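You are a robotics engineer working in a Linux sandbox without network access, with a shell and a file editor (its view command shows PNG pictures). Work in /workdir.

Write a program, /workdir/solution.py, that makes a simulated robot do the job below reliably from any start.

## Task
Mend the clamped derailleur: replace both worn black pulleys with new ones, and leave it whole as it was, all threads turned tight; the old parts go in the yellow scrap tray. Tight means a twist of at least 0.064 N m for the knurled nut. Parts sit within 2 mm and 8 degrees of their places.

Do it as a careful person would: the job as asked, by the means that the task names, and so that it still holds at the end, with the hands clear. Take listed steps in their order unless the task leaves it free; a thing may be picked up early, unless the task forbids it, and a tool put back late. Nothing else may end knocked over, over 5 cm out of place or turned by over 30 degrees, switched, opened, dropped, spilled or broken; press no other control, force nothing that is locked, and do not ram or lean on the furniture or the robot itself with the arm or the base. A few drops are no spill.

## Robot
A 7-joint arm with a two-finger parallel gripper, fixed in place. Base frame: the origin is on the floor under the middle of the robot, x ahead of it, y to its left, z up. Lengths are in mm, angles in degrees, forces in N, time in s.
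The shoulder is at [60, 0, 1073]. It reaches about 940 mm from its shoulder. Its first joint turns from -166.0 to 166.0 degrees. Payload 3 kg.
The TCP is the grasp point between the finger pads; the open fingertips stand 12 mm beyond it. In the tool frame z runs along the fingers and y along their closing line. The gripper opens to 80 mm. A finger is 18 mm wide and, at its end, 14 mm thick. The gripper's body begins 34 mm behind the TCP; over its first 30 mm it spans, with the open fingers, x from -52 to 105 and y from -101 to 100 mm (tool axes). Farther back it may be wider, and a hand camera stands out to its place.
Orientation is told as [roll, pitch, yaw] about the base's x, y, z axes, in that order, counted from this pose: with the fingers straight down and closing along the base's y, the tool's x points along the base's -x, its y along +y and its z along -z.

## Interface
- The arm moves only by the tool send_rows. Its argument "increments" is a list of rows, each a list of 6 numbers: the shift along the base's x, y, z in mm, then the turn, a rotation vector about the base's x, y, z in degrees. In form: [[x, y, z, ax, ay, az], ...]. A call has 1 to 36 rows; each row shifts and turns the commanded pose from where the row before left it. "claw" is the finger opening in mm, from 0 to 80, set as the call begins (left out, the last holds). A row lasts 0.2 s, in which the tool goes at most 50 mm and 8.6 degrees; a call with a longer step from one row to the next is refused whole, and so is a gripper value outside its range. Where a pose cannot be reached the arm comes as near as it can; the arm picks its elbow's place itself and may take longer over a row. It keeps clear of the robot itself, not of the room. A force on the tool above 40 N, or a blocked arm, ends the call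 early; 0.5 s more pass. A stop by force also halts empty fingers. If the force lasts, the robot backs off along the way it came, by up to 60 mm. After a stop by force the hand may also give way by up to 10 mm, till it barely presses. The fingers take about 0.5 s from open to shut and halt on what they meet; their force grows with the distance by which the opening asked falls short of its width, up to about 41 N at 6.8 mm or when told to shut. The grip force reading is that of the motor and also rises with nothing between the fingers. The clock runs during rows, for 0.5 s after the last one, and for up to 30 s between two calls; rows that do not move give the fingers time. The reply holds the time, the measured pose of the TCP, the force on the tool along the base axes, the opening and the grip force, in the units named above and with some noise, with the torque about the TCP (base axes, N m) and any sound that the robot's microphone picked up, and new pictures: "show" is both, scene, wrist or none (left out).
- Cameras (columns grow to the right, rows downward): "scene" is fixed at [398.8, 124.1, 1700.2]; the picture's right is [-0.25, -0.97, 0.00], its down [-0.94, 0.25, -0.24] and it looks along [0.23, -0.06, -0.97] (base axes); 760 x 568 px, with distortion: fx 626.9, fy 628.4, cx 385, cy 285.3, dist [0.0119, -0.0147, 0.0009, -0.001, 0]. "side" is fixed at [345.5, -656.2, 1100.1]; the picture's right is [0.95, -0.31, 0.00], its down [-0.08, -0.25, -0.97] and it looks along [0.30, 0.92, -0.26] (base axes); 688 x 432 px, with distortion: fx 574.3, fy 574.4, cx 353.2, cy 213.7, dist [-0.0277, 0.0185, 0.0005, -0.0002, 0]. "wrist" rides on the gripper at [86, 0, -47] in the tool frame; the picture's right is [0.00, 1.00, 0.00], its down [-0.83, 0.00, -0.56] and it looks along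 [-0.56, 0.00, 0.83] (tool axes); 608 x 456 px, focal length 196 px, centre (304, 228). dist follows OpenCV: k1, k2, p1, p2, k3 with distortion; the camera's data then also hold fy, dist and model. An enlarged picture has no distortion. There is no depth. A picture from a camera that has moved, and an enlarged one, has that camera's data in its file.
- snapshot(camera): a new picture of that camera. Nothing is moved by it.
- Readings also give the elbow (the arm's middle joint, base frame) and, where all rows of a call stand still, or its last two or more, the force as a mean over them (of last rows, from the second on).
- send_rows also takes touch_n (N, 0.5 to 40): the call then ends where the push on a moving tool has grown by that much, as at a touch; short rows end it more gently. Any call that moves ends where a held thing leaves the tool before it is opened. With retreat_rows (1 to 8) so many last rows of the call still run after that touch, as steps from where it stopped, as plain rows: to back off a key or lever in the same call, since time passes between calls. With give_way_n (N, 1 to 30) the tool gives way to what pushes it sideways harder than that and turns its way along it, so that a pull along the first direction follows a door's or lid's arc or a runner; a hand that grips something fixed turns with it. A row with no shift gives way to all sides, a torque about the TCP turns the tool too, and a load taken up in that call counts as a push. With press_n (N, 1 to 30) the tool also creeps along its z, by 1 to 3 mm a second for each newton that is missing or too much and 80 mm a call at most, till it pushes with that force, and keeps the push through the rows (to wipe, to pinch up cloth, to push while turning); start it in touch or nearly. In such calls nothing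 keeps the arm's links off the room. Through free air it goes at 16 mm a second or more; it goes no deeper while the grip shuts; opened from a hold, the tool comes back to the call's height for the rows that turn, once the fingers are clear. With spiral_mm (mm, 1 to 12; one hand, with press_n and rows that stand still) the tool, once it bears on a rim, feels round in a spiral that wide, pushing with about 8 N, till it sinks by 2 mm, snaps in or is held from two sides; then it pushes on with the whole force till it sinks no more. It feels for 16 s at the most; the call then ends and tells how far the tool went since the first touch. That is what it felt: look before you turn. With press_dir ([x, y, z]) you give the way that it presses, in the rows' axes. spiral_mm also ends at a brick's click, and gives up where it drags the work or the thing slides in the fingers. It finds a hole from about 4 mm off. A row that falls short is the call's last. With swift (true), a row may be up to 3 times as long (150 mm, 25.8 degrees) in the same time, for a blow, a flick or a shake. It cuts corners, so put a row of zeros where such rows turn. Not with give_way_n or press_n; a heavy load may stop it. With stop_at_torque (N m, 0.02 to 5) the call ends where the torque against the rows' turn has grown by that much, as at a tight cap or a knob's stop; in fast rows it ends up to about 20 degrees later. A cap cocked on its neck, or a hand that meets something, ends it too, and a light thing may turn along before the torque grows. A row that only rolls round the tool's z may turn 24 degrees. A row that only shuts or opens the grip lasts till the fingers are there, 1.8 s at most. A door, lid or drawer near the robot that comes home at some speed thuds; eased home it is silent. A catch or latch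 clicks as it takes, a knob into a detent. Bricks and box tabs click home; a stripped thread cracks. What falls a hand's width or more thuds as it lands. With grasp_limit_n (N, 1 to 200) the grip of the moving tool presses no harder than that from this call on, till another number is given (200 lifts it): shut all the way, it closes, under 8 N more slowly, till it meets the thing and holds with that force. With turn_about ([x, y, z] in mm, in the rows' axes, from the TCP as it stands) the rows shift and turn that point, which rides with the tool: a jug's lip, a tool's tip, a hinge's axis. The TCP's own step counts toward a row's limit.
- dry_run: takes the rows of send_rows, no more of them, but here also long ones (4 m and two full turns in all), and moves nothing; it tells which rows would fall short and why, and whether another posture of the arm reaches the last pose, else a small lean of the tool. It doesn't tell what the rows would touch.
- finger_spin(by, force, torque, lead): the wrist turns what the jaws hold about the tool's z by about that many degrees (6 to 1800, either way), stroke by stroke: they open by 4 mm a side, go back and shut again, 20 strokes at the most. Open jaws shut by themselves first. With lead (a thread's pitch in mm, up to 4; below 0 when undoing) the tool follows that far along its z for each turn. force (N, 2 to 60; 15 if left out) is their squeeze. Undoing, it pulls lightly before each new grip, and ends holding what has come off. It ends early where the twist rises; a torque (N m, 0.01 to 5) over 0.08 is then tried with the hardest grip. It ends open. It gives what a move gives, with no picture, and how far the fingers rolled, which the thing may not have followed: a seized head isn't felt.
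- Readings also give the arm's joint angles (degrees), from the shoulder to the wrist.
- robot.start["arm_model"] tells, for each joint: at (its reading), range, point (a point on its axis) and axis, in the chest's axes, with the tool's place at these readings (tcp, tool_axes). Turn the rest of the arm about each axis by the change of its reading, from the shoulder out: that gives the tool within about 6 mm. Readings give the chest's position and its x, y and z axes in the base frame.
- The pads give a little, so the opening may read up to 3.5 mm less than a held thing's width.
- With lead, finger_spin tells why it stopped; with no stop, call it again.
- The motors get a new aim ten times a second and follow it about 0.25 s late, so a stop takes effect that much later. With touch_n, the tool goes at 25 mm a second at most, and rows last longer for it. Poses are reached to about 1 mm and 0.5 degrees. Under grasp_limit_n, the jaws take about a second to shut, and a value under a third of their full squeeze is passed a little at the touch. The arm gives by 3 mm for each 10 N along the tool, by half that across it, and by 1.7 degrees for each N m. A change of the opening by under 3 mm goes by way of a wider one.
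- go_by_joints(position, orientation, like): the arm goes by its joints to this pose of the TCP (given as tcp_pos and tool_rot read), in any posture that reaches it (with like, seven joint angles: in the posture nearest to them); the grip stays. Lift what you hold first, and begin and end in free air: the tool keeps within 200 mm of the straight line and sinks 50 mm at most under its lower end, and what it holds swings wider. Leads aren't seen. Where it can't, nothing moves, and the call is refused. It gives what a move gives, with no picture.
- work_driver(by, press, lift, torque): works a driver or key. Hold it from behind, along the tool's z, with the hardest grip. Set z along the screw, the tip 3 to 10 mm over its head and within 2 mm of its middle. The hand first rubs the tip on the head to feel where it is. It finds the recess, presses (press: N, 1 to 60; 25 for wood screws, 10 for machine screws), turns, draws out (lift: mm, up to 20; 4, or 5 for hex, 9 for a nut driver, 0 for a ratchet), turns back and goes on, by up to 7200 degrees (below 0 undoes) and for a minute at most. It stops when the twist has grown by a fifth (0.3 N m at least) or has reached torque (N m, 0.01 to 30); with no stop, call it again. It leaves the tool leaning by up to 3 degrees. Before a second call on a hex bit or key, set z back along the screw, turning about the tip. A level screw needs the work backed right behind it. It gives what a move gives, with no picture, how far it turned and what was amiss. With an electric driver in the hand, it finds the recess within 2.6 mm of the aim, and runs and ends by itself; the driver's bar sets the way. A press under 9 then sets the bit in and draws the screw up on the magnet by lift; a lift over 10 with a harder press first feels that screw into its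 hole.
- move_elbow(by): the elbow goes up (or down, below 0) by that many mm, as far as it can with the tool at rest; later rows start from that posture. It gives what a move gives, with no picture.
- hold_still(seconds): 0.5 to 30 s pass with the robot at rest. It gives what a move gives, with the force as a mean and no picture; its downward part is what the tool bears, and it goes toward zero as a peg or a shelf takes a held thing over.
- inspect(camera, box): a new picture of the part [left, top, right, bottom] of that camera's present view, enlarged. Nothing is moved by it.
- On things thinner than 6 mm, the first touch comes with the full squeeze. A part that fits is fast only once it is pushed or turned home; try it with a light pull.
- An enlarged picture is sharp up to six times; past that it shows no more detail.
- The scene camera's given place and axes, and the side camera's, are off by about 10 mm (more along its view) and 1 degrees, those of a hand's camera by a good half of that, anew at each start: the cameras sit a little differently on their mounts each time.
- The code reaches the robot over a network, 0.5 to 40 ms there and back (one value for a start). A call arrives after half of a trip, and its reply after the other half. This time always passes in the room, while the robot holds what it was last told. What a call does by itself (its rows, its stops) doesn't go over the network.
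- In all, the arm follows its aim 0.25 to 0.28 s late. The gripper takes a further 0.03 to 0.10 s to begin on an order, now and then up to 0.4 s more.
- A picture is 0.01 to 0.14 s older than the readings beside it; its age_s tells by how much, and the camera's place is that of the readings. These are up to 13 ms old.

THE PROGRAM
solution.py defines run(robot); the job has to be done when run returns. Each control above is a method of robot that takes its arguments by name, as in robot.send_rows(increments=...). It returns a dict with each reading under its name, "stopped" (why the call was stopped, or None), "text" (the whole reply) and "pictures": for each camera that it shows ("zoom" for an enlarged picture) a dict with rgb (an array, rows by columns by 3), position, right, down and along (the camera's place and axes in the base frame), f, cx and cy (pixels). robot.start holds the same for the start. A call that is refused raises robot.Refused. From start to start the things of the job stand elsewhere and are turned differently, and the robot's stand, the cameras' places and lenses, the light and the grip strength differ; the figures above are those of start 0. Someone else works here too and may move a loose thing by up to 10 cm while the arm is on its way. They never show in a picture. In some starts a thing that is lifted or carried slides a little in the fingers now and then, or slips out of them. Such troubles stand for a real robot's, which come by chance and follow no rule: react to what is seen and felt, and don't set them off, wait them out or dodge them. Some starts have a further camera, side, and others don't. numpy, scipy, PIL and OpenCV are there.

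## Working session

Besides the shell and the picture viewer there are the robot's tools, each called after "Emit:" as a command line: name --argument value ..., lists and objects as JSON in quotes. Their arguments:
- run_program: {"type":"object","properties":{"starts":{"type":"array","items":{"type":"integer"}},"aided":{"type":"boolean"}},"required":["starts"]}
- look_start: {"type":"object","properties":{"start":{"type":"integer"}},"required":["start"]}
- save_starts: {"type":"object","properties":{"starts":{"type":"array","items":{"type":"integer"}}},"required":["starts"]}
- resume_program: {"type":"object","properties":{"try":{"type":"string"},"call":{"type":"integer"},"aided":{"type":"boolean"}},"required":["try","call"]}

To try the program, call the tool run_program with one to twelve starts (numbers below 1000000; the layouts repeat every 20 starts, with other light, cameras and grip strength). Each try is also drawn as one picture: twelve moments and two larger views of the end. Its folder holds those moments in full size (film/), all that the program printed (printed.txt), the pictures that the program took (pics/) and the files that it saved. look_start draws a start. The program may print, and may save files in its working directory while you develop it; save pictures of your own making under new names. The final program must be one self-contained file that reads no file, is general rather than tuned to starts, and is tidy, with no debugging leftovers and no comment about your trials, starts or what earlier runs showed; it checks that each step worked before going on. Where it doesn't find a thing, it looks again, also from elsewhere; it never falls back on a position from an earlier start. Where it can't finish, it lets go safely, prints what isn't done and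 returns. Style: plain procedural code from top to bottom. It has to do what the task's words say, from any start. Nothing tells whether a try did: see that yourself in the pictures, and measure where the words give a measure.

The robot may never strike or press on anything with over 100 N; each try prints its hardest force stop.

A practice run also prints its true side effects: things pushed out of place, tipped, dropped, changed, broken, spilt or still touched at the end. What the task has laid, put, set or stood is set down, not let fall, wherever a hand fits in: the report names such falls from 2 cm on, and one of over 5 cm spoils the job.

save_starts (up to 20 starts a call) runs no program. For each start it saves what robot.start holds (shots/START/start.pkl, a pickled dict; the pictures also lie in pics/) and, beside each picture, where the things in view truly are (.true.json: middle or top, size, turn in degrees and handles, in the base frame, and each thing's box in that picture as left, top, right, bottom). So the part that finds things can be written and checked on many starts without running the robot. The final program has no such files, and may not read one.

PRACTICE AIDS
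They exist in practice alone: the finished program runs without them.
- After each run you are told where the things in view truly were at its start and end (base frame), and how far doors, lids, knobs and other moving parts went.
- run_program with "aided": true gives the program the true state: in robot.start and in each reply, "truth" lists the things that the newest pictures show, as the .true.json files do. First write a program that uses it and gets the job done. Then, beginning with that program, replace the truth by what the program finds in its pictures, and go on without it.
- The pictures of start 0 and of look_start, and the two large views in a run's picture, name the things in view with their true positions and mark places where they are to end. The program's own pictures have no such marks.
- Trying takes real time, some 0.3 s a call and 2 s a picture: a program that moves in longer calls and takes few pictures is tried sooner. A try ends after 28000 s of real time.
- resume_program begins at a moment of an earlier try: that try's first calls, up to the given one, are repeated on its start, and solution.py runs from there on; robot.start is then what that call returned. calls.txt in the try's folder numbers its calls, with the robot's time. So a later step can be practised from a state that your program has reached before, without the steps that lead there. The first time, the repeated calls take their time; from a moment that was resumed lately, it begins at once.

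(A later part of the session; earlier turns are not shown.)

```bash
cd /workdir && cat src/c_vision.py src/d_arm.py
```

```text
# ---------------------------------------------------------------- pictures

def make_view(picture, mount=np.zeros(6)):
    """A picture with its camera's pose, corrected by mount: a shift and a turn in the camera's axes."""
    left, _, right = np.linalg.svd(np.column_stack([picture['right'], picture['down'], picture['along']]))
    axes = left @ right
    return dict(picture, raw=picture, fields={}, at=picture['position'] + axes @ mount[:3],
                axes=axes @ Rotation.from_rotvec(mount[3:6], degrees=True).as_matrix())


def project(view, points):
    seen = (np.asarray(points, float) - view['at']) @ view['axes']
    depth = np.maximum(seen[..., 2], 1e-3)
    x, y = seen[..., 0] / depth, seen[..., 1] / depth
    if view.get('dist') is not None:
        k1, k2, p1, p2, k3 = view['dist']
        r2 = np.minimum(x * x + y * y, 1.5)
        bend = 1 + k1 * r2 + k2 * r2 ** 2 + k3 * r2 ** 3
        x, y = x * bend + 2 * p1 * x * y + p2 * (r2 + 2 * x * x), y * bend + 2 * p2 * x * y + p1 * (r2 + 2 * y * y)
    return np.stack([view['cx'] + view['f'] * x - 0.5, view['cy'] + view.get('fy', view['f']) * y - 0.5], -1)


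def sample(view, points):
    """The colours at a grid of points; black outside the picture."""
    pixels = np.clip(project(view, points), -1e4, 1e4).astype(np.float32)
    return cv2.remap(view['rgb'], pixels, None, cv2.INTER_LINEAR)


def level_grid(centre, cells, step):
    along = np.arange(-cells, cells + 1) * step
    x, y = np.meshgrid(along, along)
    return np.stack([x, y, 0 * x], -1) + centre


def chroma(rgb):
    """log(red / green) and log(green / blue), which do not change with the brightness."""
    return -np.diff(np.log(rgb.astype(np.float32) + 6), axis=-1)


def edge_field(rgb, blur):
    """The direction of the edge at each pixel as a vector of twice its angle, of length near 1 where it is clear."""
    smooth = cv2.GaussianBlur(np.log(rgb.astype(np.float32) + 20), (0, 0), blur)
    dx = cv2.Sobel(smooth, cv2.CV_32F, 1, 0, scale=blur / 8)
    dy = cv2.Sobel(smooth, cv2.CV_32F, 0, 1, scale=blur / 8)
    xx, yy, xy = (dx * dx).sum(-1), (dy * dy).sum(-1), (dx * dy).sum(-1)
    strength = np.sqrt(xx + yy)
    return np.dstack([yy - xx, -2 * xy]) / (strength * (strength + 0.05) + 1e-9)[..., None]


def facing(edges, pose, view):
    """The edges of a part at this pose that face the camera."""
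    eye = (view['at'] - pose[0]) @ pose[1]
    return edges[((eye - edges[:, :3]) * edges[:, 6:]).sum(1) > 0]


def has_colour(part, pose, view):
    colour = np.median(chroma(sample(view, [part['patch'] @ pose[1].T + pose[0]]))[0], 0) - now['bench colour']
    return all(low < value < high for value, (low, high) in zip(colour, part['colour']))


def agreement(view, edges, positions, axes, blur):
    """For each of many poses, how well the picture's edges run along those of the part (1 at the best)."""
    pixels = round(max(1.0, blur * view['f'] / np.linalg.norm(positions[0] - view['at'])) * 2) / 2
    if pixels not in view['fields']:
        view['fields'][pixels] = edge_field(view['rgb'], pixels)
    axes = (view['axes'].T @ axes).astype(np.float32)
    edges = edges.astype(np.float32)
    seen = axes @ edges[:, :3].T + ((positions - view['at']) @ view['axes']).astype(np.float32)[..., None]
    way = axes @ edges[:, 3:6].T
    x, y = seen[:, 0] / seen[:, 2], seen[:, 1] / seen[:, 2]
    dx, dy = way[:, 0] - x * way[:, 2], way[:, 1] - y * way[:, 2]
    field = cv2.remap(view['fields'][pixels], np.float32(view['cx'] - 0.5 + view['f'] * x),
                      np.float32(view['cy'] - 0.5 + view['f'] * y), cv2.INTER_LINEAR)
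    return ((field[..., 0] * (dx * dx - dy * dy) + field[..., 1] * 2 * dx * dy) / (dx * dx + dy * dy + 1e-9)).mean(1)


def sight_axes(view, point):
    """Axes whose z runs along the line of sight to a point."""
    ray = (point - view['at']) / np.linalg.norm(point - view['at'])
    side = np.cross(view['axes'][:, 1], ray)
    side /= np.linalg.norm(side)
    return np.column_stack([side, np.cross(ray, side), ray])


def fit(part, views, pose, across, along, tilt, upright=False):
    """Refine a pose on the edges in the views; gives the pose and its score.

    It may be off by about so many mm across and along the first view's line of sight (with upright: the vertical),
    and by tilt degrees.
    """
    frame = np.eye(3) if upright else sight_axes(views[0], pose[0])
    spread = np.array([across, across, along, tilt, tilt, tilt]) + 1e-3
    middle = part['edges'][:, :3].mean(0)
    pivot = pose[0] + pose[1] @ middle
    edges = [facing(part['edges'], pose, view) for view in views]
    chance = np.random.default_rng(0)
    mean, cover = np.zeros(6), np.eye(6)
    for blur in np.repeat([0.8, 0.4, 0.2, 0.12], 5):
        draws = np.vstack([mean, chance.multivariate_normal(mean, cover, 300)])
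        axes = Rotation.from_rotvec(draws[:, 3:] * spread[3:] @ frame.T, degrees=True).as_matrix() @ pose[1]
        positions = pivot + draws[:, :3] * spread[:3] @ frame.T - axes @ middle
        scores = np.mean([agreement(view, e, positions, axes, blur) for view, e in zip(views, edges)], 0)
        best = draws[np.argsort(0.002 * (draws ** 2).sum(1) - scores)[:30]]
        cover = 0.25 * cover + (best - mean).T @ (best - mean) / len(best)
        mean = best.mean(0)
    return (positions[0], axes[0]), scores[0]


def scan(part, view, near, reach, yaws=None, keep=4):
    """The best places for a level part within reach of near, at near's height, as (score, pose)."""
    step = max(0.25, reach / 200, part['size'] / 70, 0.8 * np.linalg.norm(near - view['at']) / view['f'])
    if yaws is None:
        yaws = np.arange(0, part['period'] or 1, np.degrees(3 * step / part['size']))
    top = near + UP * np.median(part['edges'][:, 2])
    inner, outer = int((part['size'] + 12) / step), int(reach / step) + 1
    field = edge_field(sample(view, level_grid(top, inner + outer, step)), 1.3)
    maps = []
    for yaw in yaws:
        edges = facing(part['edges'], (near, turn(yaw)), view)
        rays = edges[:, :3] @ turn(yaw).T + near - view['at']
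        flat = view['at'] + rays * (top[2] - view['at'][2]) / rays[:, 2:] - top
        way = edges[:, 3:6] @ turn(yaw).T
        way = way - rays * way[:, 2:] / rays[:, 2:]
        angle = 2 * np.arctan2(way[:, 1], way[:, 0])
        cell = np.clip(np.rint(flat / step).astype(int) + inner, 0, 2 * inner)
        stamp = np.zeros((2 * inner + 1, 2 * inner + 1, 2), np.float32)
        np.add.at(stamp, (cell[:, 1], cell[:, 0]), np.column_stack([np.cos(angle), np.sin(angle)]) / len(edges))
        maps.append(cv2.matchTemplate(field, stamp, cv2.TM_CCORR))
    score, which = np.max(maps, 0), np.argmax(maps, 0)
    places = level_grid(near, outer, step)
    found = []
    for _ in range(keep):
        cell = np.unravel_index(np.argmax(score), score.shape)
        found.append((score[cell], (places[cell], turn(yaws[which[cell]]))))
        score[np.linalg.norm(places - places[cell], axis=-1) < 0.4 * part['size']] = -1
    return found


def spot_cage(view, near, reach):
    """The derailleur by its colours: two brass spots on a grey plate, over a blue base, with nothing red around.

    Gives the point midway between the nuts' tops and the heading in which the base extends, or None.
    """
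    tops, ground = (level_grid(near - UP * drop, int(reach / 2), 2.0) for drop in (0, NUT_SEAT))
    seen = sample(view, tops).any(-1) & sample(view, ground).any(-1)
    if not seen.any():
        return None
    usual = np.median(chroma(sample(view, ground))[seen], 0)
    high, low = ((chroma(sample(view, grid)) - usual) * seen[..., None] for grid in (tops, ground))
    brass = cv2.GaussianBlur(high[..., 1], (0, 0), 2) - cv2.GaussianBlur(high[..., 1], (0, 0), 5)
    peaks = (brass == cv2.dilate(brass, np.ones((9, 9)))) & (brass > 0.05)
    places, strengths = tops[peaks], np.minimum(brass[peaks], 0.12)
    blue, red = ground[low.sum(-1) < -0.3], tops[high[..., 0] > 0.5]
    misfit = np.abs(np.linalg.norm(places[:, None] - places, axis=-1) - 2 * STUD) / 12
    best, found = 0.02, None
    for i, j in zip(*np.nonzero(misfit < 1)):
        middle, left = (places[i] + places[j]) / 2, places[i] - places[j]
        axes = turn(np.degrees(np.arctan2(-left[0], left[1])))
        base = (np.abs((blue - middle) @ axes - [35, 0, 0]) < 60).all(1).sum() / 60 ** 2
        teeth = (np.abs((red - middle) @ axes) < [25, 55, 1]).all(1).sum() / (25 * 55)
        plate = sample(view, [middle + np.outer(np.linspace(-0.28, 0.28, 9), left)])
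        grey = np.mean(np.abs(chroma(plate) - usual + 0.09).max(-1) < 0.13)
        score = min(strengths[i], strengths[j]) * (base - 10 * teeth) * grey * (1 - misfit[i, j] ** 2)
        if score > best:
            best, found = score, (middle, heading(axes))
    return found


# ---------------------------------------------------------------- the arm

def tcp():
    return np.array(now['reply']['tcp_pos'], float)


def azimuth(point):
    return np.degrees(np.arctan2(point[1], point[0]))


def angles():
    """The hand's yaw, pitch and roll; the last joint tells which full turn the yaw is in."""
    roll, pitch, yaw = now['reply']['tool_rot']
    rough = azimuth(tcp()) - now['reply']['joint angles'][6]
    return np.array([yaw + 360 * round((rough - yaw) / 360), pitch, roll])


def hand():
    return tcp(), turn(*angles())


def level(yaw):
    return np.array([yaw, 0.0, 0.0])


def can_turn_to(yaw, point):
    return -112 < yaw - azimuth(point) < 190


def elbow_side():
    """How far the elbow stands to the left of the upright plane through the shoulder and the hand."""
    return ((now['reply']['elbow'] - SHOULDER) @ turn(azimuth(tcp() - SHOULDER)))[1]


def swing_elbow(way):
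    """Move the elbow a step to the left (way 1) or to the right (way -1); the hand stays."""
    reply = now['reply']
    like = reply['joint angles'] + way * np.array([12.0, 0, -20, 0, 10, 0, -6])
    now['reply'] = now['robot'].go_by_joints(position=reply['tcp_pos'], orientation=reply['tool_rot'],
                                             like=like.tolist())


def send(rows, **options):
    now['reply'] = reply = now['robot'].send_rows(increments=np.asarray(rows, float).tolist(), **options)
    if now['carried'] and reply['grip_width'] < 4:
        now['carried'] = None
        raise Dropped
    return reply


def move(point, aim=None, step=35, **options):
    """A straight move of the TCP, the hand turning to the angles aim. False if a touch ended it."""
    if aim is not None:
        now['aim'] = np.asarray(aim, float)
    start, shift = angles(), point - tcp()
    count = int(max(np.linalg.norm(shift) / step, np.abs(now['aim'] - start).sum() / 8.4)) + 1
    axes = Rotation.from_matrix([turn(*between) for between in np.linspace(start, now['aim'], count + 1)])
    rows = np.column_stack([np.tile(shift / count, (count, 1)), (axes[1:] * axes[:-1].inv()).as_rotvec(degrees=True)])
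    return not any(send(rows[first:first + 36], **options)['stopped'] for first in range(0, count, 36))


def rise(by, **options):
    return move(tcp() + UP * by, **options)


def settle(point, within=0.35):
    """Work off what a move has left over, unless the hand meets something."""
    for _ in range(4):
        rest = point - tcp()
        if np.linalg.norm(rest * [1, 1, 0.7]) <= within or not move(tcp() + 0.8 * rest, touch_n=5):
            return


def open_to(width):
    now['carried'] = None
    send([STILL], claw=min(80.0, float(width)))


def rolls(by, lift=0.0):
    count = int(abs(by) / 23.5) + 1
    return [[0, 0, lift / count, 0, 0, by / count]] * count


def look(point, half):
    """A picture of the hand's camera, at rest, enlarged to half mm on each side of point."""
    send([STILL])
    position, axes = hand()
    camera = dict(now['camera'], position=position + axes @ now['camera']['position'],
                  **{name: axes @ now['camera'][name] for name in ('right', 'down', 'along')})
    view = make_view(camera, now['mount'])
    size = np.array(camera['rgb'].shape[1::-1])
    span = np.minimum(size / 2, half * view['f'] / np.linalg.norm(point - view['at']) * size / size[1])
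    middle = np.clip(project(view, point), span, size - span)
    reply = now['robot'].inspect(camera='wrist', box=[int(v) for v in np.append(middle - span, middle + span)])
    zoom = reply['pictures']['zoom']
    return make_view(dict(camera, **{name: zoom[name] for name in ('rgb', 'f', 'cx', 'cy')}), now['mount'])
```

```bash
cd /workdir && cat src/e_rig.py src/f_room.py src/g_find.py
```

```text
# ---------------------------------------------------------------- finding the derailleur

def on_cage(ahead, left, height):
    """A point in the derailleur's own axes: from the middle of its cage, and over the bench."""
    return now['cage'] + turn(now['heading']) @ [ahead, left, height]


def set_cage(nut_tops, yaw):
    now['cage'], now['heading'] = nut_tops - UP * (NUT_SEAT + NUT_HEIGHT), yaw


def over_bench(point, height):
    return np.array([point[0], point[1], now['cage'][2] + height])


def find_derailleur():
    """Spot it with the fixed camera, then confirm it from above with the hand's camera."""
    home = tcp()
    guess = np.array([400, 0, USUAL_BENCH + NUT_SEAT + NUT_HEIGHT])
    for swing in (None, -35, -70, 20):
        if swing is not None:
            move(np.append(tcp()[:2], home[2]))
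            aside = turn(azimuth(home) + swing) @ [380, 0, home[2]]
            move(aside, level(np.clip(0, azimuth(aside) - 90, azimuth(aside) + 90)), touch_n=10)
            send([STILL])
        found = None
        for camera in ('scene', 'wrist'):
            found = found or spot_cage(make_view(now['robot'].snapshot(camera=camera)['pictures'][camera]), guess, 900)
        if found and np.hypot(*found[0][:2]) < 900:
            set_cage(*found)
            middle = azimuth(found[0])
            move(on_cage(0, 0, 210), level(np.clip(now['heading'], middle - 60, middle + 60)), claw=30)
            found = spot_cage(look(found[0], 150), found[0], 120)
            if found:
                return set_cage(*found)
    raise Failed('the derailleur was not found')


def nut_pixels(view, reach):
    """Where the tops of the nuts show in the picture, by side."""
    top = dict(NUT, edges=NUT['edges'][NUT['edges'][:, 2] > 0])
    seen = []
    for side in (STUD, -STUD):
        rough = scan(top, view, on_cage(0, side, NUT_SEAT), reach)[0][1]
        pose, score = fit(top, [view], rough, 0.5, 1, 0)
        if score > 0.3:
            seen.append((view['raw'], side, project(view, pose[0] + UP * NUT_HEIGHT)))
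    return seen


def adjust(sightings, height, doubt):
    """Solve for the camera's mount and the cage's place that explain the sightings; gives their misses in mm."""
    def misses(x):
        rows = []
        for picture, side, pixel in sightings:
            view, top = make_view(picture, x[:6]), x[6:9] + turn(x[9]) @ [0, side, 0]
            rows.append((project(view, top) - pixel) * np.linalg.norm(top - view['at']) / view['f'])
        return np.concatenate(rows + [x[:3] * 0.02, x[3:6] * 0.15, [(x[8] - height) * 0.15 / doubt]])

    start = np.concatenate([now['mount'], on_cage(0, 0, NUT_SEAT + NUT_HEIGHT), [now['heading']]])
    result = least_squares(misses, start, loss='soft_l1', f_scale=0.15)
    now['mount'] = result.x[:6]
    set_cage(result.x[6:9], result.x[9])
    return np.linalg.norm(result.fun[:-7].reshape(-1, 2), axis=1)


def feel_nut_top():
    """The height of the nuts' tops, by a light touch with the shut fingers."""
    above = on_cage(0, -STUD, NUT_SEAT + NUT_HEIGHT + FINGERTIP + 8)
    move(above + UP * 20, level(now['heading'] + 90), claw=0)
    move(above, step=10, touch_n=4)
    if move(above - UP * 16, step=2, touch_n=3):
        raise Failed('the nut was not felt where it was seen')
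    send([STILL] * 3, press_n=4)
    height = tcp()[2] - FINGERTIP
    rise(30)
    return height


def calibrate():
    """Look at the nuts from all round, to learn both where the cage is and how the camera sits on the hand."""
    for _ in range(2):
        views, sightings = [], []
        height = on_cage(0, 0, NUT_SEAT + NUT_HEIGHT)[2]
        for ahead, left, up, yaw, pitch in ((30, 0, 170, 0, 0), (0, 0, 110, 0, 0), (0, 20, 130, -70, 0),
                                            (0, 0, 100, -80, 0), (0, 0, 120, 30, -15), (0, 0, 110, 45, 22),
                                            (0, 0, 100, 170, 0), (0, -30, 130, 130, 0), (0, 0, 100, 90, 0)):
            move(on_cage(ahead, left, up), [now['heading'] + yaw, pitch, 0], claw=50)
            views.append(look(on_cage(0, 0, NUT_SEAT + NUT_HEIGHT), 55))
            sightings += nut_pixels(views[-1], 16)
            if sightings:
                adjust(sightings, height, 20)
        sightings = [seen for view in views for seen in nut_pixels(make_view(view['raw'], now['mount']), 2)]
        if len(sightings) >= 12 and np.median(adjust(sightings, height, 20)) < 0.4:
            adjust(sightings, feel_nut_top(), 0.1)
            return
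        now['mount'] = np.zeros(6)
        find_derailleur()
    raise Failed('the nuts of the derailleur could not be measured')


# ---------------------------------------------------------------- room for the hand

def tidy(mask, operation, cells):
    return cv2.morphologyEx(mask.astype(np.uint8), operation, np.ones((cells, cells))) > 0


def blobs(mask, least):
    """The connected parts of a mask with at least so many cells, the largest first."""
    count, labels = cv2.connectedComponents(mask.astype(np.uint8), connectivity=4)
    parts = sorted((labels == label for label in range(1, count)), key=np.count_nonzero, reverse=True)
    return [part for part in parts if part.sum() >= least]


def survey():
    """Map the free bench and what stands on and around it; note roughly where the tray and the new pulleys are."""
    move(on_cage(-110, 0, 280), level(now['heading']), claw=0)
    view = look(on_cage(0, 0, 0), 1000)
    grid = level_grid(on_cage(-40, 0, 0), 130, 3.0)
    ahead, left, _ = np.moveaxis((grid - now['cage']) @ turn(now['heading']), -1, 0)
    rgb = sample(view, grid)
    seen = tidy(rgb.any(-1), cv2.MORPH_ERODE, 5)
    front = seen & (np.abs(ahead + 150) < 100) & (np.abs(left) < 180)
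    colour = chroma(cv2.GaussianBlur(rgb, (0, 0), 1))
    usual = now['bench colour'] = np.median(colour[front], 0)
    terms = np.dstack([seen, ahead, left, ahead * left])
    for _ in range(3):
        off = colour - usual
        plain = tidy(seen & (np.abs(off).max(-1) < 0.05) & (np.abs(off.sum(-1)) < 0.055), cv2.MORPH_OPEN, 5)
        bench = max(blobs(plain, 1), key=lambda part: (part & front).sum(), default=None)
        if bench is None:
            raise Failed('no free bench was seen')
        usual = terms @ np.linalg.lstsq(terms[bench], colour[bench], rcond=None)[0]
    colour = off

    cage = (np.abs(ahead - 35) < 85) & (np.abs(left) < 85)
    yellow = blobs(tidy(colour[..., 1] > 0.3, cv2.MORPH_CLOSE, 5) & seen, 500)[:1]
    red = blobs(tidy(colour[..., 0] > 0.5, cv2.MORPH_CLOSE, 9) & seen, 110)[:2]
    board = np.zeros_like(bench)
    if red:
        ends = [grid[part].mean(0) for part in red]
        line = np.abs((grid - np.mean(ends, 0)) @ turn(azimuth(ends[-1] - ends[0])))
        board = (line[..., 0] < 68) & (line[..., 1] < 150) & seen & ~bench
    tray = tidy(yellow[0], cv2.MORPH_DILATE, 9) if yellow else np.zeros_like(bench)
    other = tidy(seen & ~(bench | cage | board | tray), cv2.MORPH_OPEN, 7)
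    walls = tidy(other & (colour.sum(-1) < 0.06), cv2.MORPH_OPEN, 7)
    base = (np.abs(ahead - 35) < 60) & (np.abs(left) < 60)
    heights = np.select([walls, other, base, board & ~tray], [1000, 120, 7, 12], 0)
    heights[1::2], heights[:, 1::2] = 0, 0
    links = [(0, side * STUD, STUD_TOP) for side in (1, -1)]
    links += [(p.real, p.imag, PULLEY_SEAT) for side in (-1, 0, 1) for p in ring(15, side * STUD * 1j, 10)]
    links += [(p.real, p.imag, 55) for middle in np.linspace(24 + 22j, 60 - 28j, 5) for p in ring(11, middle, 8)]
    now['fixed'] = np.vstack([(grid + heights[..., None] * UP)[heights > 0], [on_cage(*link) for link in links]])
    now['walls'] = cKDTree(grid[walls][:, :2])
    now['taken'] = grid[tidy(bench, cv2.MORPH_DILATE, 3) & ~bench]
    now['free'] = grid[::3, ::3][bench[::3, ::3]]

    for keys, part, masks, height in ((['tray'], TRAY, yellow, 0), (['left new', 'right new'], NEW, red, 18)):
        places = [grid[mask].mean(0) for mask in masks] + [on_cage(-60, 0, 0)] * 2
        for key, place in zip(keys, places):
            towards = (view['at'] - place) * (height + 12) / (view['at'] - place)[2]
            now['things'][key] = part, (over_bench(place + towards, height), np.eye(3))


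def obstacles(but=None):
    """The tops of all that the hand must keep clear of."""
    tops = [part.get('walls', part['edges'])[::2, :3] @ pose[1].T + pose[0]
            for key, (part, pose) in now['things'].items() if key not in (but, now['carried'])]
    return np.vstack(tops + [now['fixed']])


def arm_gap(point, aim, side):
    """The gap between the walls and the wrist or the forearm, which bulges to the left; side is the elbow's."""
    wrist = point + turn(*aim)[:, 2] * 207
    bulge = wrist + turn(azimuth(point - SHOULDER) - side / 7.3) @ [-88, 80, 0]
    return (now['walls'].query([wrist[:2], bulge[:2]])[0] - [55, 50]).min()


def clearance(tops, point, aim, opening):
    """The least gap between the hand and these tops, or the arm and a wall; a gap at the fingers counts fourfold."""
    tops = tops[(np.abs(tops[:, :2] - point[:2]).max(1) < 170) & (tops[:, 2] > point[2] - FINGERTIP + 1.5)] - point
    tops[:, 2] = np.minimum(tops[:, 2], 150)
    x, y, z = (tops @ turn(*aim)).T
    least = min(50.0, arm_gap(point, aim, -100))
    for back, front, right, left, bottom, weight in (
            (9, 9, opening / 2 + 15, opening / 2 + 15, -50, 4),     # fingertips
            (11, 11, opening / 2 + 26, opening / 2 + 26, 19, 4),    # knuckles
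            (32, 32, 101, 101, 34, 1),                              # body
            (105, 52, 18, 18, 34, 1),                               # camera
            (45, 80, 80, 45, 95, 1)):                               # wrist
        gaps = np.max([-back - x, x - front, -right - y, y - left, bottom - z], 0)
        least = min(least, weight * gaps.min(initial=50))
    return least


def mind_elbow(point, aim):
    """Set the elbow for a move to point: turning the hand makes it wander, the other way round."""
    by = aim[0] - now['aim'][0]
    for _ in range(4):
        side = elbow_side() - min(0.4 * by, 0.7 * by)
        if arm_gap(point, aim, side) < 8 and elbow_side() > -140:
            swing_elbow(-1)
        elif max(side, elbow_side()) < -100 and min(arm_gap(at, aim, -30) for at in (point, tcp())) > 20:
            swing_elbow(1)
        else:
            return


def travel(point, aim):
    """Go up, across and down to a point, turning the hand where there is room for that."""
    height = max(point[2], now['cage'][2] + TRAVEL)
    if tcp()[2] < height - 3:
        rise(height - tcp()[2], step=15)
    old, aim, tops = now['aim'], np.asarray(aim, float), obstacles()
    here, there, middle = tcp(), np.append(point[:2], height), np.append(on_cage(-60, 0, 0)[:2], height)

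    def merit(legs):
        poses = np.array([np.append(here, old)] + [np.append(*leg) for leg in legs])
        gap = min(clearance(tops, pose[:3], pose[3:], now['reply']['grip_width'])
                  for a, b in zip(poses, poses[1:]) for pose in np.linspace(a, b, 12))
        return min(gap, 15) - len(legs)

    legs = max([[(there, aim)], [(here, aim), (there, aim)], [(there, old), (there, aim)],
                [(middle, old), (middle, aim), (there, aim)]], key=merit)
    for leg in legs + [(point, aim)] * bool(point[2] < height - 1):
        if leg[0][2] >= height:
            mind_elbow(*leg)
        if not move(*leg, step=25 if now['carried'] else 35):
            raise Failed('the way of the hand was blocked')


def hover(point, height):
    """Bring the camera over a point, as near as the hand has room."""
    tops = obstacles()
    for share in np.linspace(0, 1, 9):
        spot = over_bench(point + (on_cage(-60, 0, 0) - point) * share, height)
        aim = level(np.clip(now['aim'][0], azimuth(spot) - 110, azimuth(spot) + 185))
        if np.hypot(*spot[:2]) < 840 and clearance(tops, spot, aim, 60) > 12:
            break
    travel(spot, aim)


def free_spot(part, aims):
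    """A place on the bare bench near the derailleur, and one of these aims, with room to set the part down."""
    tops, places, choices = obstacles(), now['free'], []
    nearest = cKDTree(np.vstack([tops, now['taken']])[:, :2])
    for aim in aims:
        outline = part['edges'][::15, :3] @ turn(aim[0]).T
        room = nearest.query((places[:, None] + outline)[..., :2])[0].min(1)
        merits = np.minimum(room, 35) - 0.08 * apart(places.T, on_cage(-130, 0, 0))
        choices += [(merits[i] + min(clearance(tops, places[i] + UP * part['grip'], aim, part['opening']), 20),
                     places[i], aim)
                    for i in np.argsort(-merits)[:400] if room[i] > 8 and can_turn_to(aim[0], places[i])]
    if not choices:
        raise Failed('there is no room on the bench for the ' + part['name'])
    return max(choices, key=lambda choice: choice[0])[1:]


# ---------------------------------------------------------------- finding loose parts

def is_another(key, pose, view):
    """Whether what shows at this pose is the other part of the same kind."""
    part = now['things'][key][0]
    ray = sight_axes(view, pose[0] + UP * 5)[:, 2]
    return any(np.linalg.norm(np.cross(place[0] - pose[0], ray)) < 0.3 * part['size'] + 4
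               for name, (other, place) in now['things'].items() if name != key and other['name'] == part['name'])


def candidates(key, view, near, reach, heights):
    """What could be this part in the picture, the likeliest first, as (shape, pose)."""
    part = now['things'][key][0]
    shapes = (NUT, LYING_NUT) if part['name'] == NUT['name'] else (part,)
    found = [(score, shape, pose) for shape in shapes for height in heights
             for score, pose in scan(shape, view, over_bench(near, height), reach)
             if score > 0.17 and has_colour(shape, pose, view) and not is_another(key, pose, view)]
    return [entry[1:] for entry in sorted(found, key=lambda entry: -entry[0])]


def look_closely(key, near, reach):
    """Note the part's pose if it is within reach of near; gives the picture that shows it."""
    hover(near, max(TRAVEL, near[2] - now['cage'][2] + 2 * now['things'][key][0]['size']))
    view = look(near + UP * 5, now['things'][key][0]['size'] + reach + 8)
    fits = [(fit(shape, [view], pose, 1, 4, 4), shape)
            for shape, pose in candidates(key, view, near, reach, [near[2] - now['cage'][2]])[:2]]
    if fits:
        (pose, score), shape = max(fits, key=lambda entry: entry[0][1])
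        if score > shape['sure']:
            now['things'][key] = shape, pose
            return view
    return None


def find(key):
    """Look for a part where it was last, then from higher up around there, then all over the bench."""
    part, (last, _) = now['things'][key]
    view = look_closely(key, last, 25 if part is TRAY else 14)
    if view:
        return view
    around = [on_cage(ahead, left, 0) for ahead in (-230, -70, 90) for left in (-170, 0, 150)]
    for middle in [last] + sorted(around, key=lambda point: apart(point, last)):
        hover(middle, 190)
        wide = look(over_bench(middle, 10), 125 + part['size'])
        tried = []
        for shape, pose in candidates(key, wide, middle, 120, [0] if part is TRAY else [2, 16, 50]):
            if len(tried) < 3 and all(apart(pose[0], other) > 15 for other in tried):
                tried.append(pose[0])
                pose, score = fit(shape, [wide], pose, 1, 12, 6)
                view = score > 0.25 and look_closely(key, pose[0], 20)
                if view:
                    return view
    raise Failed('the ' + part['name'] + ' was not found')
```

```bash
cd /workdir && cat src/h_handle.py
```

```text
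# ---------------------------------------------------------------- picking and placing

def leaning(normal, yaw):
    """The angles of a hand with this yaw whose z runs along normal."""
    x, y, z = normal @ turn(yaw)
    return np.array([yaw, np.degrees(np.arctan2(x, z)), -np.degrees(np.arcsin(y))])


def grip_yaws(key):
    """The yaws at which the jaws meet the part well; on the derailleur they close across the cage."""
    part, pose = now['things'][key]
    if part is PLATE:
        return heading(pose[1]) + np.arange(-540, 540, 180)
    if part is LYING_NUT:
        return heading(pose[1]) + np.arange(-540, 540, 90)
    if min(apart(pose[0], on_cage(0, side, 0)) for side in (STUD, -STUD)) < 3:
        return now['heading'] + np.array([-90, 90])
    return heading(pose[1]) + 90 + np.arange(-540, 540, part['period'] / 2 or 10)


def skew(a, b, period=180):
    return (a - b + period / 2) % period - period / 2


def choose_grip(key, normal, tried, pitch, wish):
    """The hand's angles, the way from the part to the TCP and the opening: with room around, and not like those tried.

    The hand leans back by pitch, and keeps to the yaw wish if that is given.
    """
    part, pose = now['things'][key]
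    tops, choices = obstacles(but=key), []
    tops = tops[np.abs(tops[:, :2] - pose[0][:2]).max(1) < 170]
    for yaw in [yaw for yaw in grip_yaws(key) if can_turn_to(yaw, pose[0])]:
        aim = leaning(normal, yaw) - [0, pitch, 0]
        cost = 0.03 * abs(yaw - now['aim'][0]) + (0 if wish is None else abs(skew(yaw, wish, 360)))
        if part is LYING_NUT and abs(skew(yaw, heading(pose[1]))) > 45:
            cost += 15
        alike = [grip[1:] for grip in tried if abs(skew(yaw, grip[0])) < 20]
        for shift in (0, -3, 3, -6, 6) if part['size'] < 10 else (0,):
            offset = normal * (part['grip'] + 0.12 * pitch) + turn(*aim)[:, 0] * shift
            for opening in (part['opening'], part['width'] + 6):
                room = min(clearance(tops, pose[0] + offset, aim, opening), 25) - 2 * abs(shift) + 0.3 * opening
                merit = room - cost - 5 * len(alike) - 20 * alike.count((shift, opening))
                choices.append((merit, aim, offset, opening, shift))
    _, aim, offset, opening, shift = max(choices, key=lambda choice: choice[0])
    tried.append((aim[0], shift, opening))
    return aim, offset, opening


def take_hold(key):
    """Note that the jaws, just shut, hold this part where it was seen."""
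    part, pose = now['things'][key]
    position, axes = hand()
    now['grip'] = (pose[0] - position) @ axes * [1, 0, 1], axes.T @ pose[1]
    now['carried'] = key


def pick(key, tried, pitch=0, wish=None):
    """Find the part, look again from just over it, grip it and lift it. False if that did not work."""
    first = find(key)
    part, pose = now['things'][key]
    normal = pose[1][:, 2] if slant(pose[1]) > 5 and part is not LYING_NUT else UP
    aim, offset, opening = choose_grip(key, normal, tried, 12 if part is LYING_NUT else pitch, wish)
    open_to(opening)
    travel(pose[0] + offset + normal * 38, aim)
    second = look(pose[0] + UP * 5, part['size'] + 12)
    pose = fit(part, [first, second], pose, 0.5, 3, 3)[0]
    if fit(part, [second], pose, 0.3, 0.3, 1)[1] < part['sure']:
        return False
    now['things'][key] = part, pose
    if part['period'] == 180:
        aim[0] += skew(heading(pose[1]), aim[0], 90)

    point = pose[0] + offset
    below = part['below'] if pose[0][2] > now['cage'][2] + 14 else 0
    if move(point + normal * 32, aim, step=5, touch_n=5):
        settle(point + normal * 32, 0.6)
        if move(point - normal * below, step=4.5, touch_n=5):
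            settle(point - normal * below, 0.6)
        else:
            rise(0.4)
    if (tcp() - point) @ normal < min(2.5 + len(tried) / 2, 5):
        width = send([STILL], claw=0)['grip_width']
        if abs(width - part['width']) < 2 or part is LYING_NUT and abs(width - NUT_HEIGHT) < 2:
            take_hold(key)
            tried.clear()
            return move(tcp() + normal * 24, step=4, touch_n=12) or let_go(key)
        open_to(opening)
    move(point + normal * 38)
    return False


def let_go(key):
    """Open the jaws just enough, and draw the hand straight up."""
    part = now['things'][key][0]
    now['things'][key] = part, held_pose()
    open_to(now['reply']['grip_width'] + 7)
    rise(30, step=15)
    return False


def held_pose():
    position, axes = hand()
    return position + axes @ now['grip'][0], axes @ now['grip'][1]


def measure_grip():
    """See how the part lies in the jaws now: it may have slid down, and a large part also sideways or round.

    False if it is not held about as it was taken.
    """
    part = now['things'][now['carried']][0]
    view = look(held_pose()[0] + UP * 4, part['size'] + 12)
    origin, axes = held_pose()
    fits = [fit(part, [view], (origin - UP * drop, axes), 0.25, 1.2, 2, upright=True) for drop in (0, 3.5)]
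    pose, score = max(fits, key=lambda entry: entry[1])
    if score < 0.42 and part is not NUT:
        yaws = heading(axes) + np.array([-4, 0, 4]) if part is PLATE else None
        rough = [entry for drop in (0, 4) for entry in scan(part, view, origin - UP * drop, 14, yaws, keep=2)]
        rough = [entry[1] for entry in sorted(rough, key=lambda entry: -entry[0])[:3]]
        pose, score = max([(pose, score + 0.04)] + [fit(part, [view], start, 1, 4, 6) for start in rough],
                          key=lambda entry: entry[1])
    if score < 0.25 or slant(pose[1]) > 15 or abs(now['reply']['grip_width'] - part['width']) > 2.5:
        return False
    position, axes = hand()
    now['grip'] = (pose[0] - position) @ axes, axes.T @ pose[1]
    return True


def carriage(yaw):
    """The angles that hold the part level at this yaw of the hand, and the way from its origin to the TCP then."""
    x, y, z = now['grip'][1][:, 2]
    aim = np.array([yaw, -np.degrees(np.arcsin(x)), np.degrees(np.arctan2(y, z))])
    if slant(now['grip'][1]) < 1.5:
        aim = level(yaw)
    return aim, -turn(*aim) @ now['grip'][0]


def set_down(key, place, yaw, slack):
    """Lower the held part till it or the fingers touch, and let go if that is within slack mm over place."""
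    aim, offset = carriage(yaw)
    travel(place + offset + UP * 45, aim)
    if not measure_grip():
        slack = 18
    aim, offset = carriage(yaw)
    point = place + offset + UP * max(0, FINGERTIP - offset[2])
    move(point + UP * 32, aim)
    settle(point + UP * 32, 0.7)
    if move(point + UP * 7, step=5, touch_n=4):
        move(point - UP * 5, step=2, touch_n=2.5)
    if tcp()[2] - point[2] > slack:
        rise(35, step=10)
        return False
    let_go(key)
    return True


def park(key):
    """Set the held part down on the bench; a place that turns out to be taken is not tried again."""
    place, aim = free_spot(now['things'][key][0], [level(now['heading'] + 90)])
    if not set_down(key, place, aim[0], 3):
        now['fixed'] = np.vstack([now['fixed'], place + UP * 25])
        return False
    find(key)
    return True


def tip(key):
    """Tip the held nut forward and let it down, so that it falls onto its next side; gives the hand's yaw."""
    place, aim = free_spot(NUT, [np.array([now['heading'] + yaw, 42, 0]) for yaw in (-90, -45, 0, 45, 90)])
    travel(place + UP * TRAVEL, level(aim[0]))
    move(place + UP * TRAVEL, aim, touch_n=10)
    move(place + UP * 30, step=5, touch_n=4)
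    move(place + UP * 5, step=2.5, touch_n=2.5)
    let_go(key)
    now['things'][key] = NUT, (place, np.eye(3))
    move(place + UP * TRAVEL)
    move(place + UP * TRAVEL, level(aim[0]))
    return aim[0]


def turn_over(key):
    """Set the held nut down, tip it onto its side, and then on onto its other face."""
    if park(key) and pick(key, [], pitch=25):
        yaw = tip(key)
        if pick(key, [], wish=yaw) and now['things'][key][0] is LYING_NUT:
            tip(key)


def in_tray(key):
    tray = now['things']['tray'][1]
    along, across, up = (now['things'][key][1][0] - tray[0]) @ tray[1]
    return abs(across) < TRAY_INSIDE[0] - 18 and abs(along) < TRAY_INSIDE[1] - 18 and up < TRAY_HEIGHT - 8


def tray_spot(key):
    """The place in the tray and the hand's yaw that leave room for the hand and for the other pulley."""
    position, axes = now['things']['tray'][1]
    others = [pose[0] for name, (part, pose) in now['things'].items() if part is OLD and name != key and in_tray(name)]
    tops = obstacles()
    tops = tops[(np.abs(tops[:, :2] - position[:2]).max(1) < 200) & (tops[:, 2] > position[2] + 18)]
    choices = []
    for along in (-27, -24, -20, -12, 0, 12, 20, 24, 27):
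        for across in (-9, 0, 9):
            place = position + axes @ [along, across, TRAY_FLOOR]
            spread = min([apart(place, other) for other in others] + [50]) if others else 2 * abs(along)
            for yaw in heading(axes) + np.arange(-360, 400, 7.5):
                if can_turn_to(yaw, place):
                    gap = clearance(tops, place + UP * FINGERTIP, level(yaw), OLD['width'] + 7)
                    merit = 3 * min(gap, 4) + 0.5 * min(gap, 12) + 0.5 * spread - 0.01 * abs(yaw - now['aim'][0])
                    choices.append((merit, place, yaw))
    return max(choices, key=lambda choice: choice[0])[1:]


def scrap(key):
    """Lay the held pulley in the tray, and see that it is there."""
    find('tray')
    if not set_down(key, *tray_spot(key), 12):
        return False
    find(key)
    return in_tray(key)


def slip_on(key, left, seat, yaw, slack):
    """Lower the held part onto its stud or studs; if it stays more than slack mm short, feel for the hole.

    Gives by how much it is short of its seat in the end.
    """
    place, above = on_cage(0, left, seat), on_cage(0, left, STUD_TOP + 7)
    aim, offset = carriage(yaw)
    travel(above + offset + UP * 8, aim)
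    if not measure_grip():
        return np.inf
    aim, offset = carriage(yaw - (skew(heading(now['grip'][1]), 0) if now['things'][key][0] is PLATE else 0))
    move(above + offset, aim)
    settle(above + offset, 0.4)
    move(place + offset - UP * 4, step=2, touch_n=4)
    if held_pose()[0][2] - place[2] > slack:
        send([STILL] * 2, press_n=6, spiral_mm=4, press_dir=[0, 0, -1])
    return held_pose()[0][2] - place[2]


def sits(key, left, seat):
    """Whether the part is seen in its place on the derailleur."""
    now['things'][key] = now['things'][key][0], (on_cage(0, left, seat), now['things'][key][1][1])
    first = find(key)
    part, pose = now['things'][key]
    if apart(pose[0], on_cage(0, left, 0)) > 8:
        return False
    move(on_cage(45, left, TRAVEL + 20), level(now['heading']))
    pose = fit(part, [first, look(pose[0] + UP * 5, part['size'] + 12)], pose, 0.5, 3, 3)[0]
    now['things'][key] = part, pose
    return np.linalg.norm(pose[0] - on_cage(0, left, seat)) < 2 and slant(pose[1]) < 5


def mount(key, left, seat):
    """Fit the held pulley or plate; one that will not go on is set down, to be gripped anew."""
    slack = 2.5 + now['things'][key][0]['below']
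    yaw = min((yaw for yaw in now['heading'] + np.array([90, -90]) if can_turn_to(yaw, on_cage(0, left, 0))),
              key=lambda yaw: abs(yaw - now['aim'][0]))
    for _ in range(3):
        if slip_on(key, left, seat, yaw, slack) <= slack:
            let_go(key)
            return sits(key, left, seat)
        rise(15, step=3)
    park(key)
    return False
```

```bash
cd /workdir && cat src/i_thread.py src/j_job.py; cat harness.py; cat ev.py
```

```text
# ---------------------------------------------------------------- threads

def strokes(left, start, by, height, feed, **options):
    """Quarter turns of a nut from the yaw start: yields the number of each when it is done, the jaws still shut.

    The open jaws swing only between the diagonals, where they are clear of the block on the plate.
    height(n) is the TCP's height over the bench for stroke n, and feed(n) how far it moves up during it.
    """
    shift = np.zeros(3)
    for number in range(45):
        now['aim'] = level(now['heading'] + start)
        if number:
            send([STILL, np.append(shift, [0, 0, 0])] + rolls(now['aim'][0] - angles()[0]), claw=21)
        settle(on_cage(0, left, height(number)), 2)
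        shift = (on_cage(0, left, height(number)) - tcp()) * 0.6
        shift[2] += height(number + 1) - height(number) - feed(number)
        send([STILL] + rolls(by, feed(number)) + [STILL] * 2 * (feed(number) > 1), claw=0, **options)
        now['aim'] = level(angles()[0])
        yield number


def unscrew(key, left):
    """Turn a nut off its stud, trying it with a light pull once it is nearly off; ends holding it."""
    rise_per_stroke = PITCH / 4
    last = int((STUD_TOP - NUT_SEAT - 3) / rise_per_stroke)
    point = on_cage(0, left, NUT_SEAT + NUT['grip'])
    open_to(21)
    travel(point + UP * 25, level(now['heading'] + 45))
    settle(point + UP * 25, 0.6)
    move(point, step=5, touch_n=5)
    settle(point)

    def height(number):
        return NUT_SEAT + NUT['grip'] + rise_per_stroke * max(0, min(number, last) - 3)

    for number in strokes(left, 45, 90, height, lambda number: 3.2 if number >= last - 3 else rise_per_stroke):
        lifted = tcp()[2] - on_cage(0, left, height(number))[2]
        if number == 0 and abs(now['reply']['grip_width'] - NUT['width']) > 2:
            break
        if number >= last - 3 and lifted > 2 and now['reply']['mean force'][2] > -1.5:
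            now['things'][key] = NUT, (on_cage(0, left, STUD_TOP - 3 + lifted), np.eye(3))
            return take_hold(key)
    raise Failed('a nut does not come off')


def start_thread(key, left):
    """Set the held nut on its stud and give it a quarter turn. True once it holds against a light pull.

    A nut that sinks past the start of the thread does not take this way up, and is turned over.
    """
    for slack in (1.0, -np.inf, -np.inf):
        short = slip_on(key, left, STUD_TOP - 3, now['heading'] + 135, slack)
        if short < -2.8:
            rise(15, step=2)
            turn_over(key)
            return False
        if short < 8:
            send([[0, 0, -0.11, 0, 0, -90 / 11]] * 11, turn_about=(held_pose()[0] - tcp()).tolist())
            now['aim'] = angles()
            if not rise(6, step=1, touch_n=3):
                return True
    park(key)
    return False


def screw_on(key, left):
    """Start the held nut, run it down, and tighten it till three strokes in a row end at a firm twist."""
    if not start_thread(key, left):
        return False

    def height(number):
        return max(NUT_SEAT + 0.3, STUD_TOP - 3.5 - number * PITCH / 4) + NUT['grip']

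    open_to(21)
    move(on_cage(0, left, height(0)), level(now['heading'] + 135))
    firm = 0
    for _ in strokes(left, 135, -90, height, lambda number: -0.45, stop_at_torque=FIRM):
        firm = firm + 1 if 'torque' in (now['reply']['stopped'] or '') else 0
        if firm == 3 or now['reply']['grip_width'] < NUT['width'] - 3:
            break
    else:
        now['things'][key] = NUT, (on_cage(0, left, NUT_SEAT), np.eye(3))
        take_hold(key)
        if rise(15, step=2, touch_n=10):
            turn_over(key)
            return False
    if firm == 3:
        send([[0, 0, 0, 0, 0, -3]] * 6)     # ends gently, so that the wrist does not swing back
    open_to(21)
    rise(25, step=15)
    if sits(key, left, NUT_SEAT):
        if firm < 3:
            raise Failed('a nut is down, but does not get tight')
        return True
    if apart(now['things'][key][1][0], on_cage(0, left, 0)) < 3:
        unscrew(key, left)
    return False


# ---------------------------------------------------------------- the job

def bring(key, put, *where):
    """Pick a part up and put it in its place; again, if it is dropped or is not seen there afterwards."""
    tried = []
    for _ in range(14):
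        try:
            if now['carried'] or pick(key, tried):
                if now['things'][key][0] is LYING_NUT:
                    tip(key)
                elif put(key, *where):
                    return
        except Dropped:
            print('The', now['things'][key][0]['name'], 'slipped out of the fingers; looking for it.')
            now['things'][key] = now['things'][key][0], (over_bench(tcp(), 0), np.eye(3))
            open_to(now['things'][key][0]['opening'])
    raise Failed('the ' + now['things'][key][0]['name'] + ' could not be put in its place')


def take_stock():
    """Find the derailleur, the tray and the new pulleys."""
    picture, (position, axes) = now['reply']['pictures']['wrist'], hand()
    now['camera'] = dict(picture, position=(picture['position'] - position) @ axes,
                         **{name: picture[name] @ axes for name in ('right', 'down', 'along')})
    find_derailleur()
    calibrate()
    across = turn(now['heading'] + 90)
    now['things']['plate'] = PLATE, (on_cage(0, 0, PLATE_SEAT), across)
    for side, left in SIDES:
        now['things'][side + ' nut'] = NUT, (on_cage(0, left, NUT_SEAT), across)
        now['things'][side + ' old'] = OLD, (on_cage(0, left, PULLEY_SEAT), across)
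    survey()
    find('tray')


def withdraw():
    """Set down what the hand still holds, and take the hand clear."""
    try:
        if now['carried']:
            park(now['carried'])
    except (Failed, Dropped):
        pass
    if not now['carried']:
        open_to(now['reply']['grip_width'] + 7)
    rise(max(0.0, now.get('cage', tcp())[2] + 200 - tcp()[2]), touch_n=15)


def run(robot):
    now.clear()
    now.update(robot=robot, reply=robot.start, mount=np.zeros(6), things={}, carried=None)
    now['aim'] = angles()
    steps = ['find the parts', 'take the nuts off', 'take the plate off', 'scrap the worn pulleys',
             'fit the new pulleys', 'put the plate back', 'screw the nuts on and tighten them', 'check the tray']
    try:
        take_stock()
        steps.pop(0)

        for side, left in SIDES:
            unscrew(side + ' nut', left)
            bring(side + ' nut', park)
        steps.pop(0)

        bring('plate', park)
        steps.pop(0)

        for side, _ in SIDES:
            bring(side + ' old', scrap)
        steps.pop(0)

        for side, left in SIDES:
            bring(side + ' new', mount, left, PULLEY_SEAT)
        steps.pop(0)

        bring('plate', mount, 0, PLATE_SEAT)
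        steps.pop(0)

        for side, left in SIDES:
            bring(side + ' nut', screw_on, left)
        steps.pop(0)

        find('tray')
        for side, _ in SIDES:
            find(side + ' old')
            if not in_tray(side + ' old'):
                bring(side + ' old', scrap)
        print('Done: new pulleys fitted, both nuts tight, worn pulleys in the tray.')
    except (Failed, robot.Refused) as error:
        print('Stopped: %s. Not done: %s.' % (error, '; '.join(steps)))
    withdraw()


# ======== development harness
import builtins, pickle, sys, time, traceback
_t0=time.process_time()
def log(*a):
    with open('log.txt','a') as f: builtins.print(*[np.round(x,2).tolist() if isinstance(x,(np.ndarray,float,np.floating)) else x for x in a],file=f)
_skip=('clock','tcp_pos','tool_rot','ft_force','moment','grip_width','grip_force','joint angles','elbow','chest position','chest axes',"joints allow a turn about the tool's z of",'mean force','stops so far')
class _Spy:
    def __init__(s,r): s.r=r; s.start=r.start; s.Refused=r.Refused; s.n=0; s.pic=0; s.truth=r.start.get('truth')
    def __getattr__(s,name):
        f=getattr(s.r,name)
        def call(**k):
            r=f(**k); s.n+=1
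            who='/'.join([x.name for x in traceback.extract_stack()[:-1] if x.filename.endswith('solution.py') and x.name not in('run','send','<genexpr>','call','wrapped')][-3:])
            if r.get('pictures'):
                s.pic+=1; s.truth=r.get('truth')
                for c,p in r['pictures'].items():
                    q=dict(p); q['rgb']=cv2.imencode('.png',p['rgb'])[1]
                    pickle.dump(dict(pic=q,r={a:b for a,b in now['reply'].items() if a not in('pictures','text','truth')},truth=s.truth,who=who,now={a:b for a,b in now.items() if a in('mount','cage','heading','bench colour','grip','aim','carried')}),open(f'v{s.n:04d}.pkl','wb'))
                log(f'#{s.n}',who,'PIC')
            else:
                with open('arm.txt','a') as fa: builtins.print(s.n,*r['tcp_pos'],*r['tool_rot'],*r['elbow'],*r['joint angles'],file=fa)
                extra=[l.split('; the commanded')[0].replace('the force on the tool changed by as much as was asked','touch') for l in r['text'].split('\n') if l.split(':')[0] not in _skip]
                log(f'#{s.n}',who,r['clock'],*r['tcp_pos'],'r',*r['tool_rot'],'F',*r.get('mean force',r['ft_force']),'Mz',r['moment'][2],'w',r['grip_width'],'g',r['grip_force'],'j2','%.0f/%.0f'%(r['joint angles'][1],((np.array(r['elbow'])-[60,0,0])@turn(azimuth(np.array(r['tcp_pos'])-[60,0,0])))[1]),*extra,'|',*(np.sum(k['increments'],0)[:3] if 'increments' in k else []))
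            return r
        return call
def _true(name,p):
    t=[x for x in (now['robot'].truth or []) if x['name']==name and 'centre' in x]
    if not t: return ''
    x=min(t,key=lambda x:np.linalg.norm(np.array(x['centre'])-p)); return f"TRUE {x['centre']} yaw {x['yaw']} tilt {x['tilt']}"
def _wrap(name,show):
    if name not in globals(): return
    f=globals()[name]
    def wrapped(*a,**k):
        r=f(*a,**k); log('   ',name,*show(r,*a,**k)); return r
    globals()[name]=wrapped
_wrap('fit',lambda r,part,views,*a,**k:(part['name'],len(views),r[0][0],'yaw',heading(r[0][1]),'slant',slant(r[0][1]),'score',float(r[1]),_true(part['name'],r[0][0])))
_wrap('adjust',lambda r,*a:(now['mount'],now['cage'],now['heading'],'miss',float(np.median(r)),float(r.max()),len(r)))
_wrap('spot_cage',lambda r,*a:r or ['none'])
_wrap('feel_nut_top',lambda r:(r,))
_wrap('choose_grip',lambda r,*a,**k:r)
_wrap('tip',lambda r,*a,**k:(r,))
_wrap('free_spot',lambda r,*a,**k:r)
_wrap('tray_spot',lambda r,*a,**k:r)
_wrap('measure_grip',lambda r,*a,**k:(now['grip'][0],Rotation.from_matrix(now['grip'][1]).as_euler('xyz',degrees=True)))
_wrap('scan_',lambda r,part,view,near,reach,*a,**k:(part['name'],near,reach,[(round(float(s),2),np.round(p[0][:2]).tolist()) for s,p in r[:2]]))
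_wrap('slip_on',lambda r,*a:(a[0],r))
_wrap('start_thread',lambda r,*a:(a[0],r))
_wrap('sits',lambda r,key,left,seat:(key,r,now['things'][key][1][0]-on_cage(0,left,seat),slant(now['things'][key][1][1])))
def _dump(r,*a):
    pickle.dump({k:v for k,v in now.items() if k not in('robot','reply')},open('state.pkl','wb')); return [(k,np.round(v[1][0]).tolist()) for k,v in now['things'].items()]
_wrap('survey',_dump)
def print(*a): builtins.print(*a); log('PRINT',*a)
_run=run
def run(robot):
    try: _run(_Spy(robot))
    finally: log('cpu',time.process_time()-_t0)
import sys,re,glob,numpy as np
lim=float(sys.argv[2]) if len(sys.argv)>2 else 9
for d in sorted(glob.glob(f'/workdir/runs/{sys.argv[1]}*')):
    L=open(d+'/log.txt').read().split('\n'); out=[]; last=''
    for l in L:
        m=re.match(r'#(\d+) (\S+) ([\d.]+) (\S+) (\S+) (\S+) r (\S+) (\S+) (\S+) F (\S+) (\S+) (\S+) Mz (\S+) w (\S+) g (\S+) j2 (\S+)(.*)',l)
        if m:
            last=m[1]; F=np.array([float(m[i]) for i in(10,11,12)]); x=m[17].split('|')[0].strip()
            usual=any(k in m[2] for k in('feel_nut_top','screw_on/strokes','start_thread/rise')) or ('set_down/move' in m[2] or 'slip_on/move' in m[2]) and 'touch' in x
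            if np.linalg.norm(F)>(lim+8 if 'strokes' in m[2] or 'feel' in m[2] else lim) or (x and not usual) or 'limit' in x:
                out.append(f"#{m[1]} {m[2]} ({m[4]},{m[5]},{m[6]}) y{m[9]} F{F.round().astype(int).tolist()} w{m[14]} {x[:70]}")
        elif l.startswith('PRINT') and 'Done' not in l: out.append(f'#{last} '+l[:90])
        elif re.match(r'    (sits .* False|start_thread .* False)',l): out.append(f'#{last}'+l[:90])
        elif l.startswith('    measure_grip'):
            v=[float(x) for x in re.findall(r'-?[\d.]+',l)]
            if abs(v[0])>2 or max(abs(v[3]),abs(v[4]))>2.5 or v[2]<-16: out.append(f'#{last}'+l)
    print(d.split('/')[-1],L[-2][:12]); [print('  ',o) for o in out]
```

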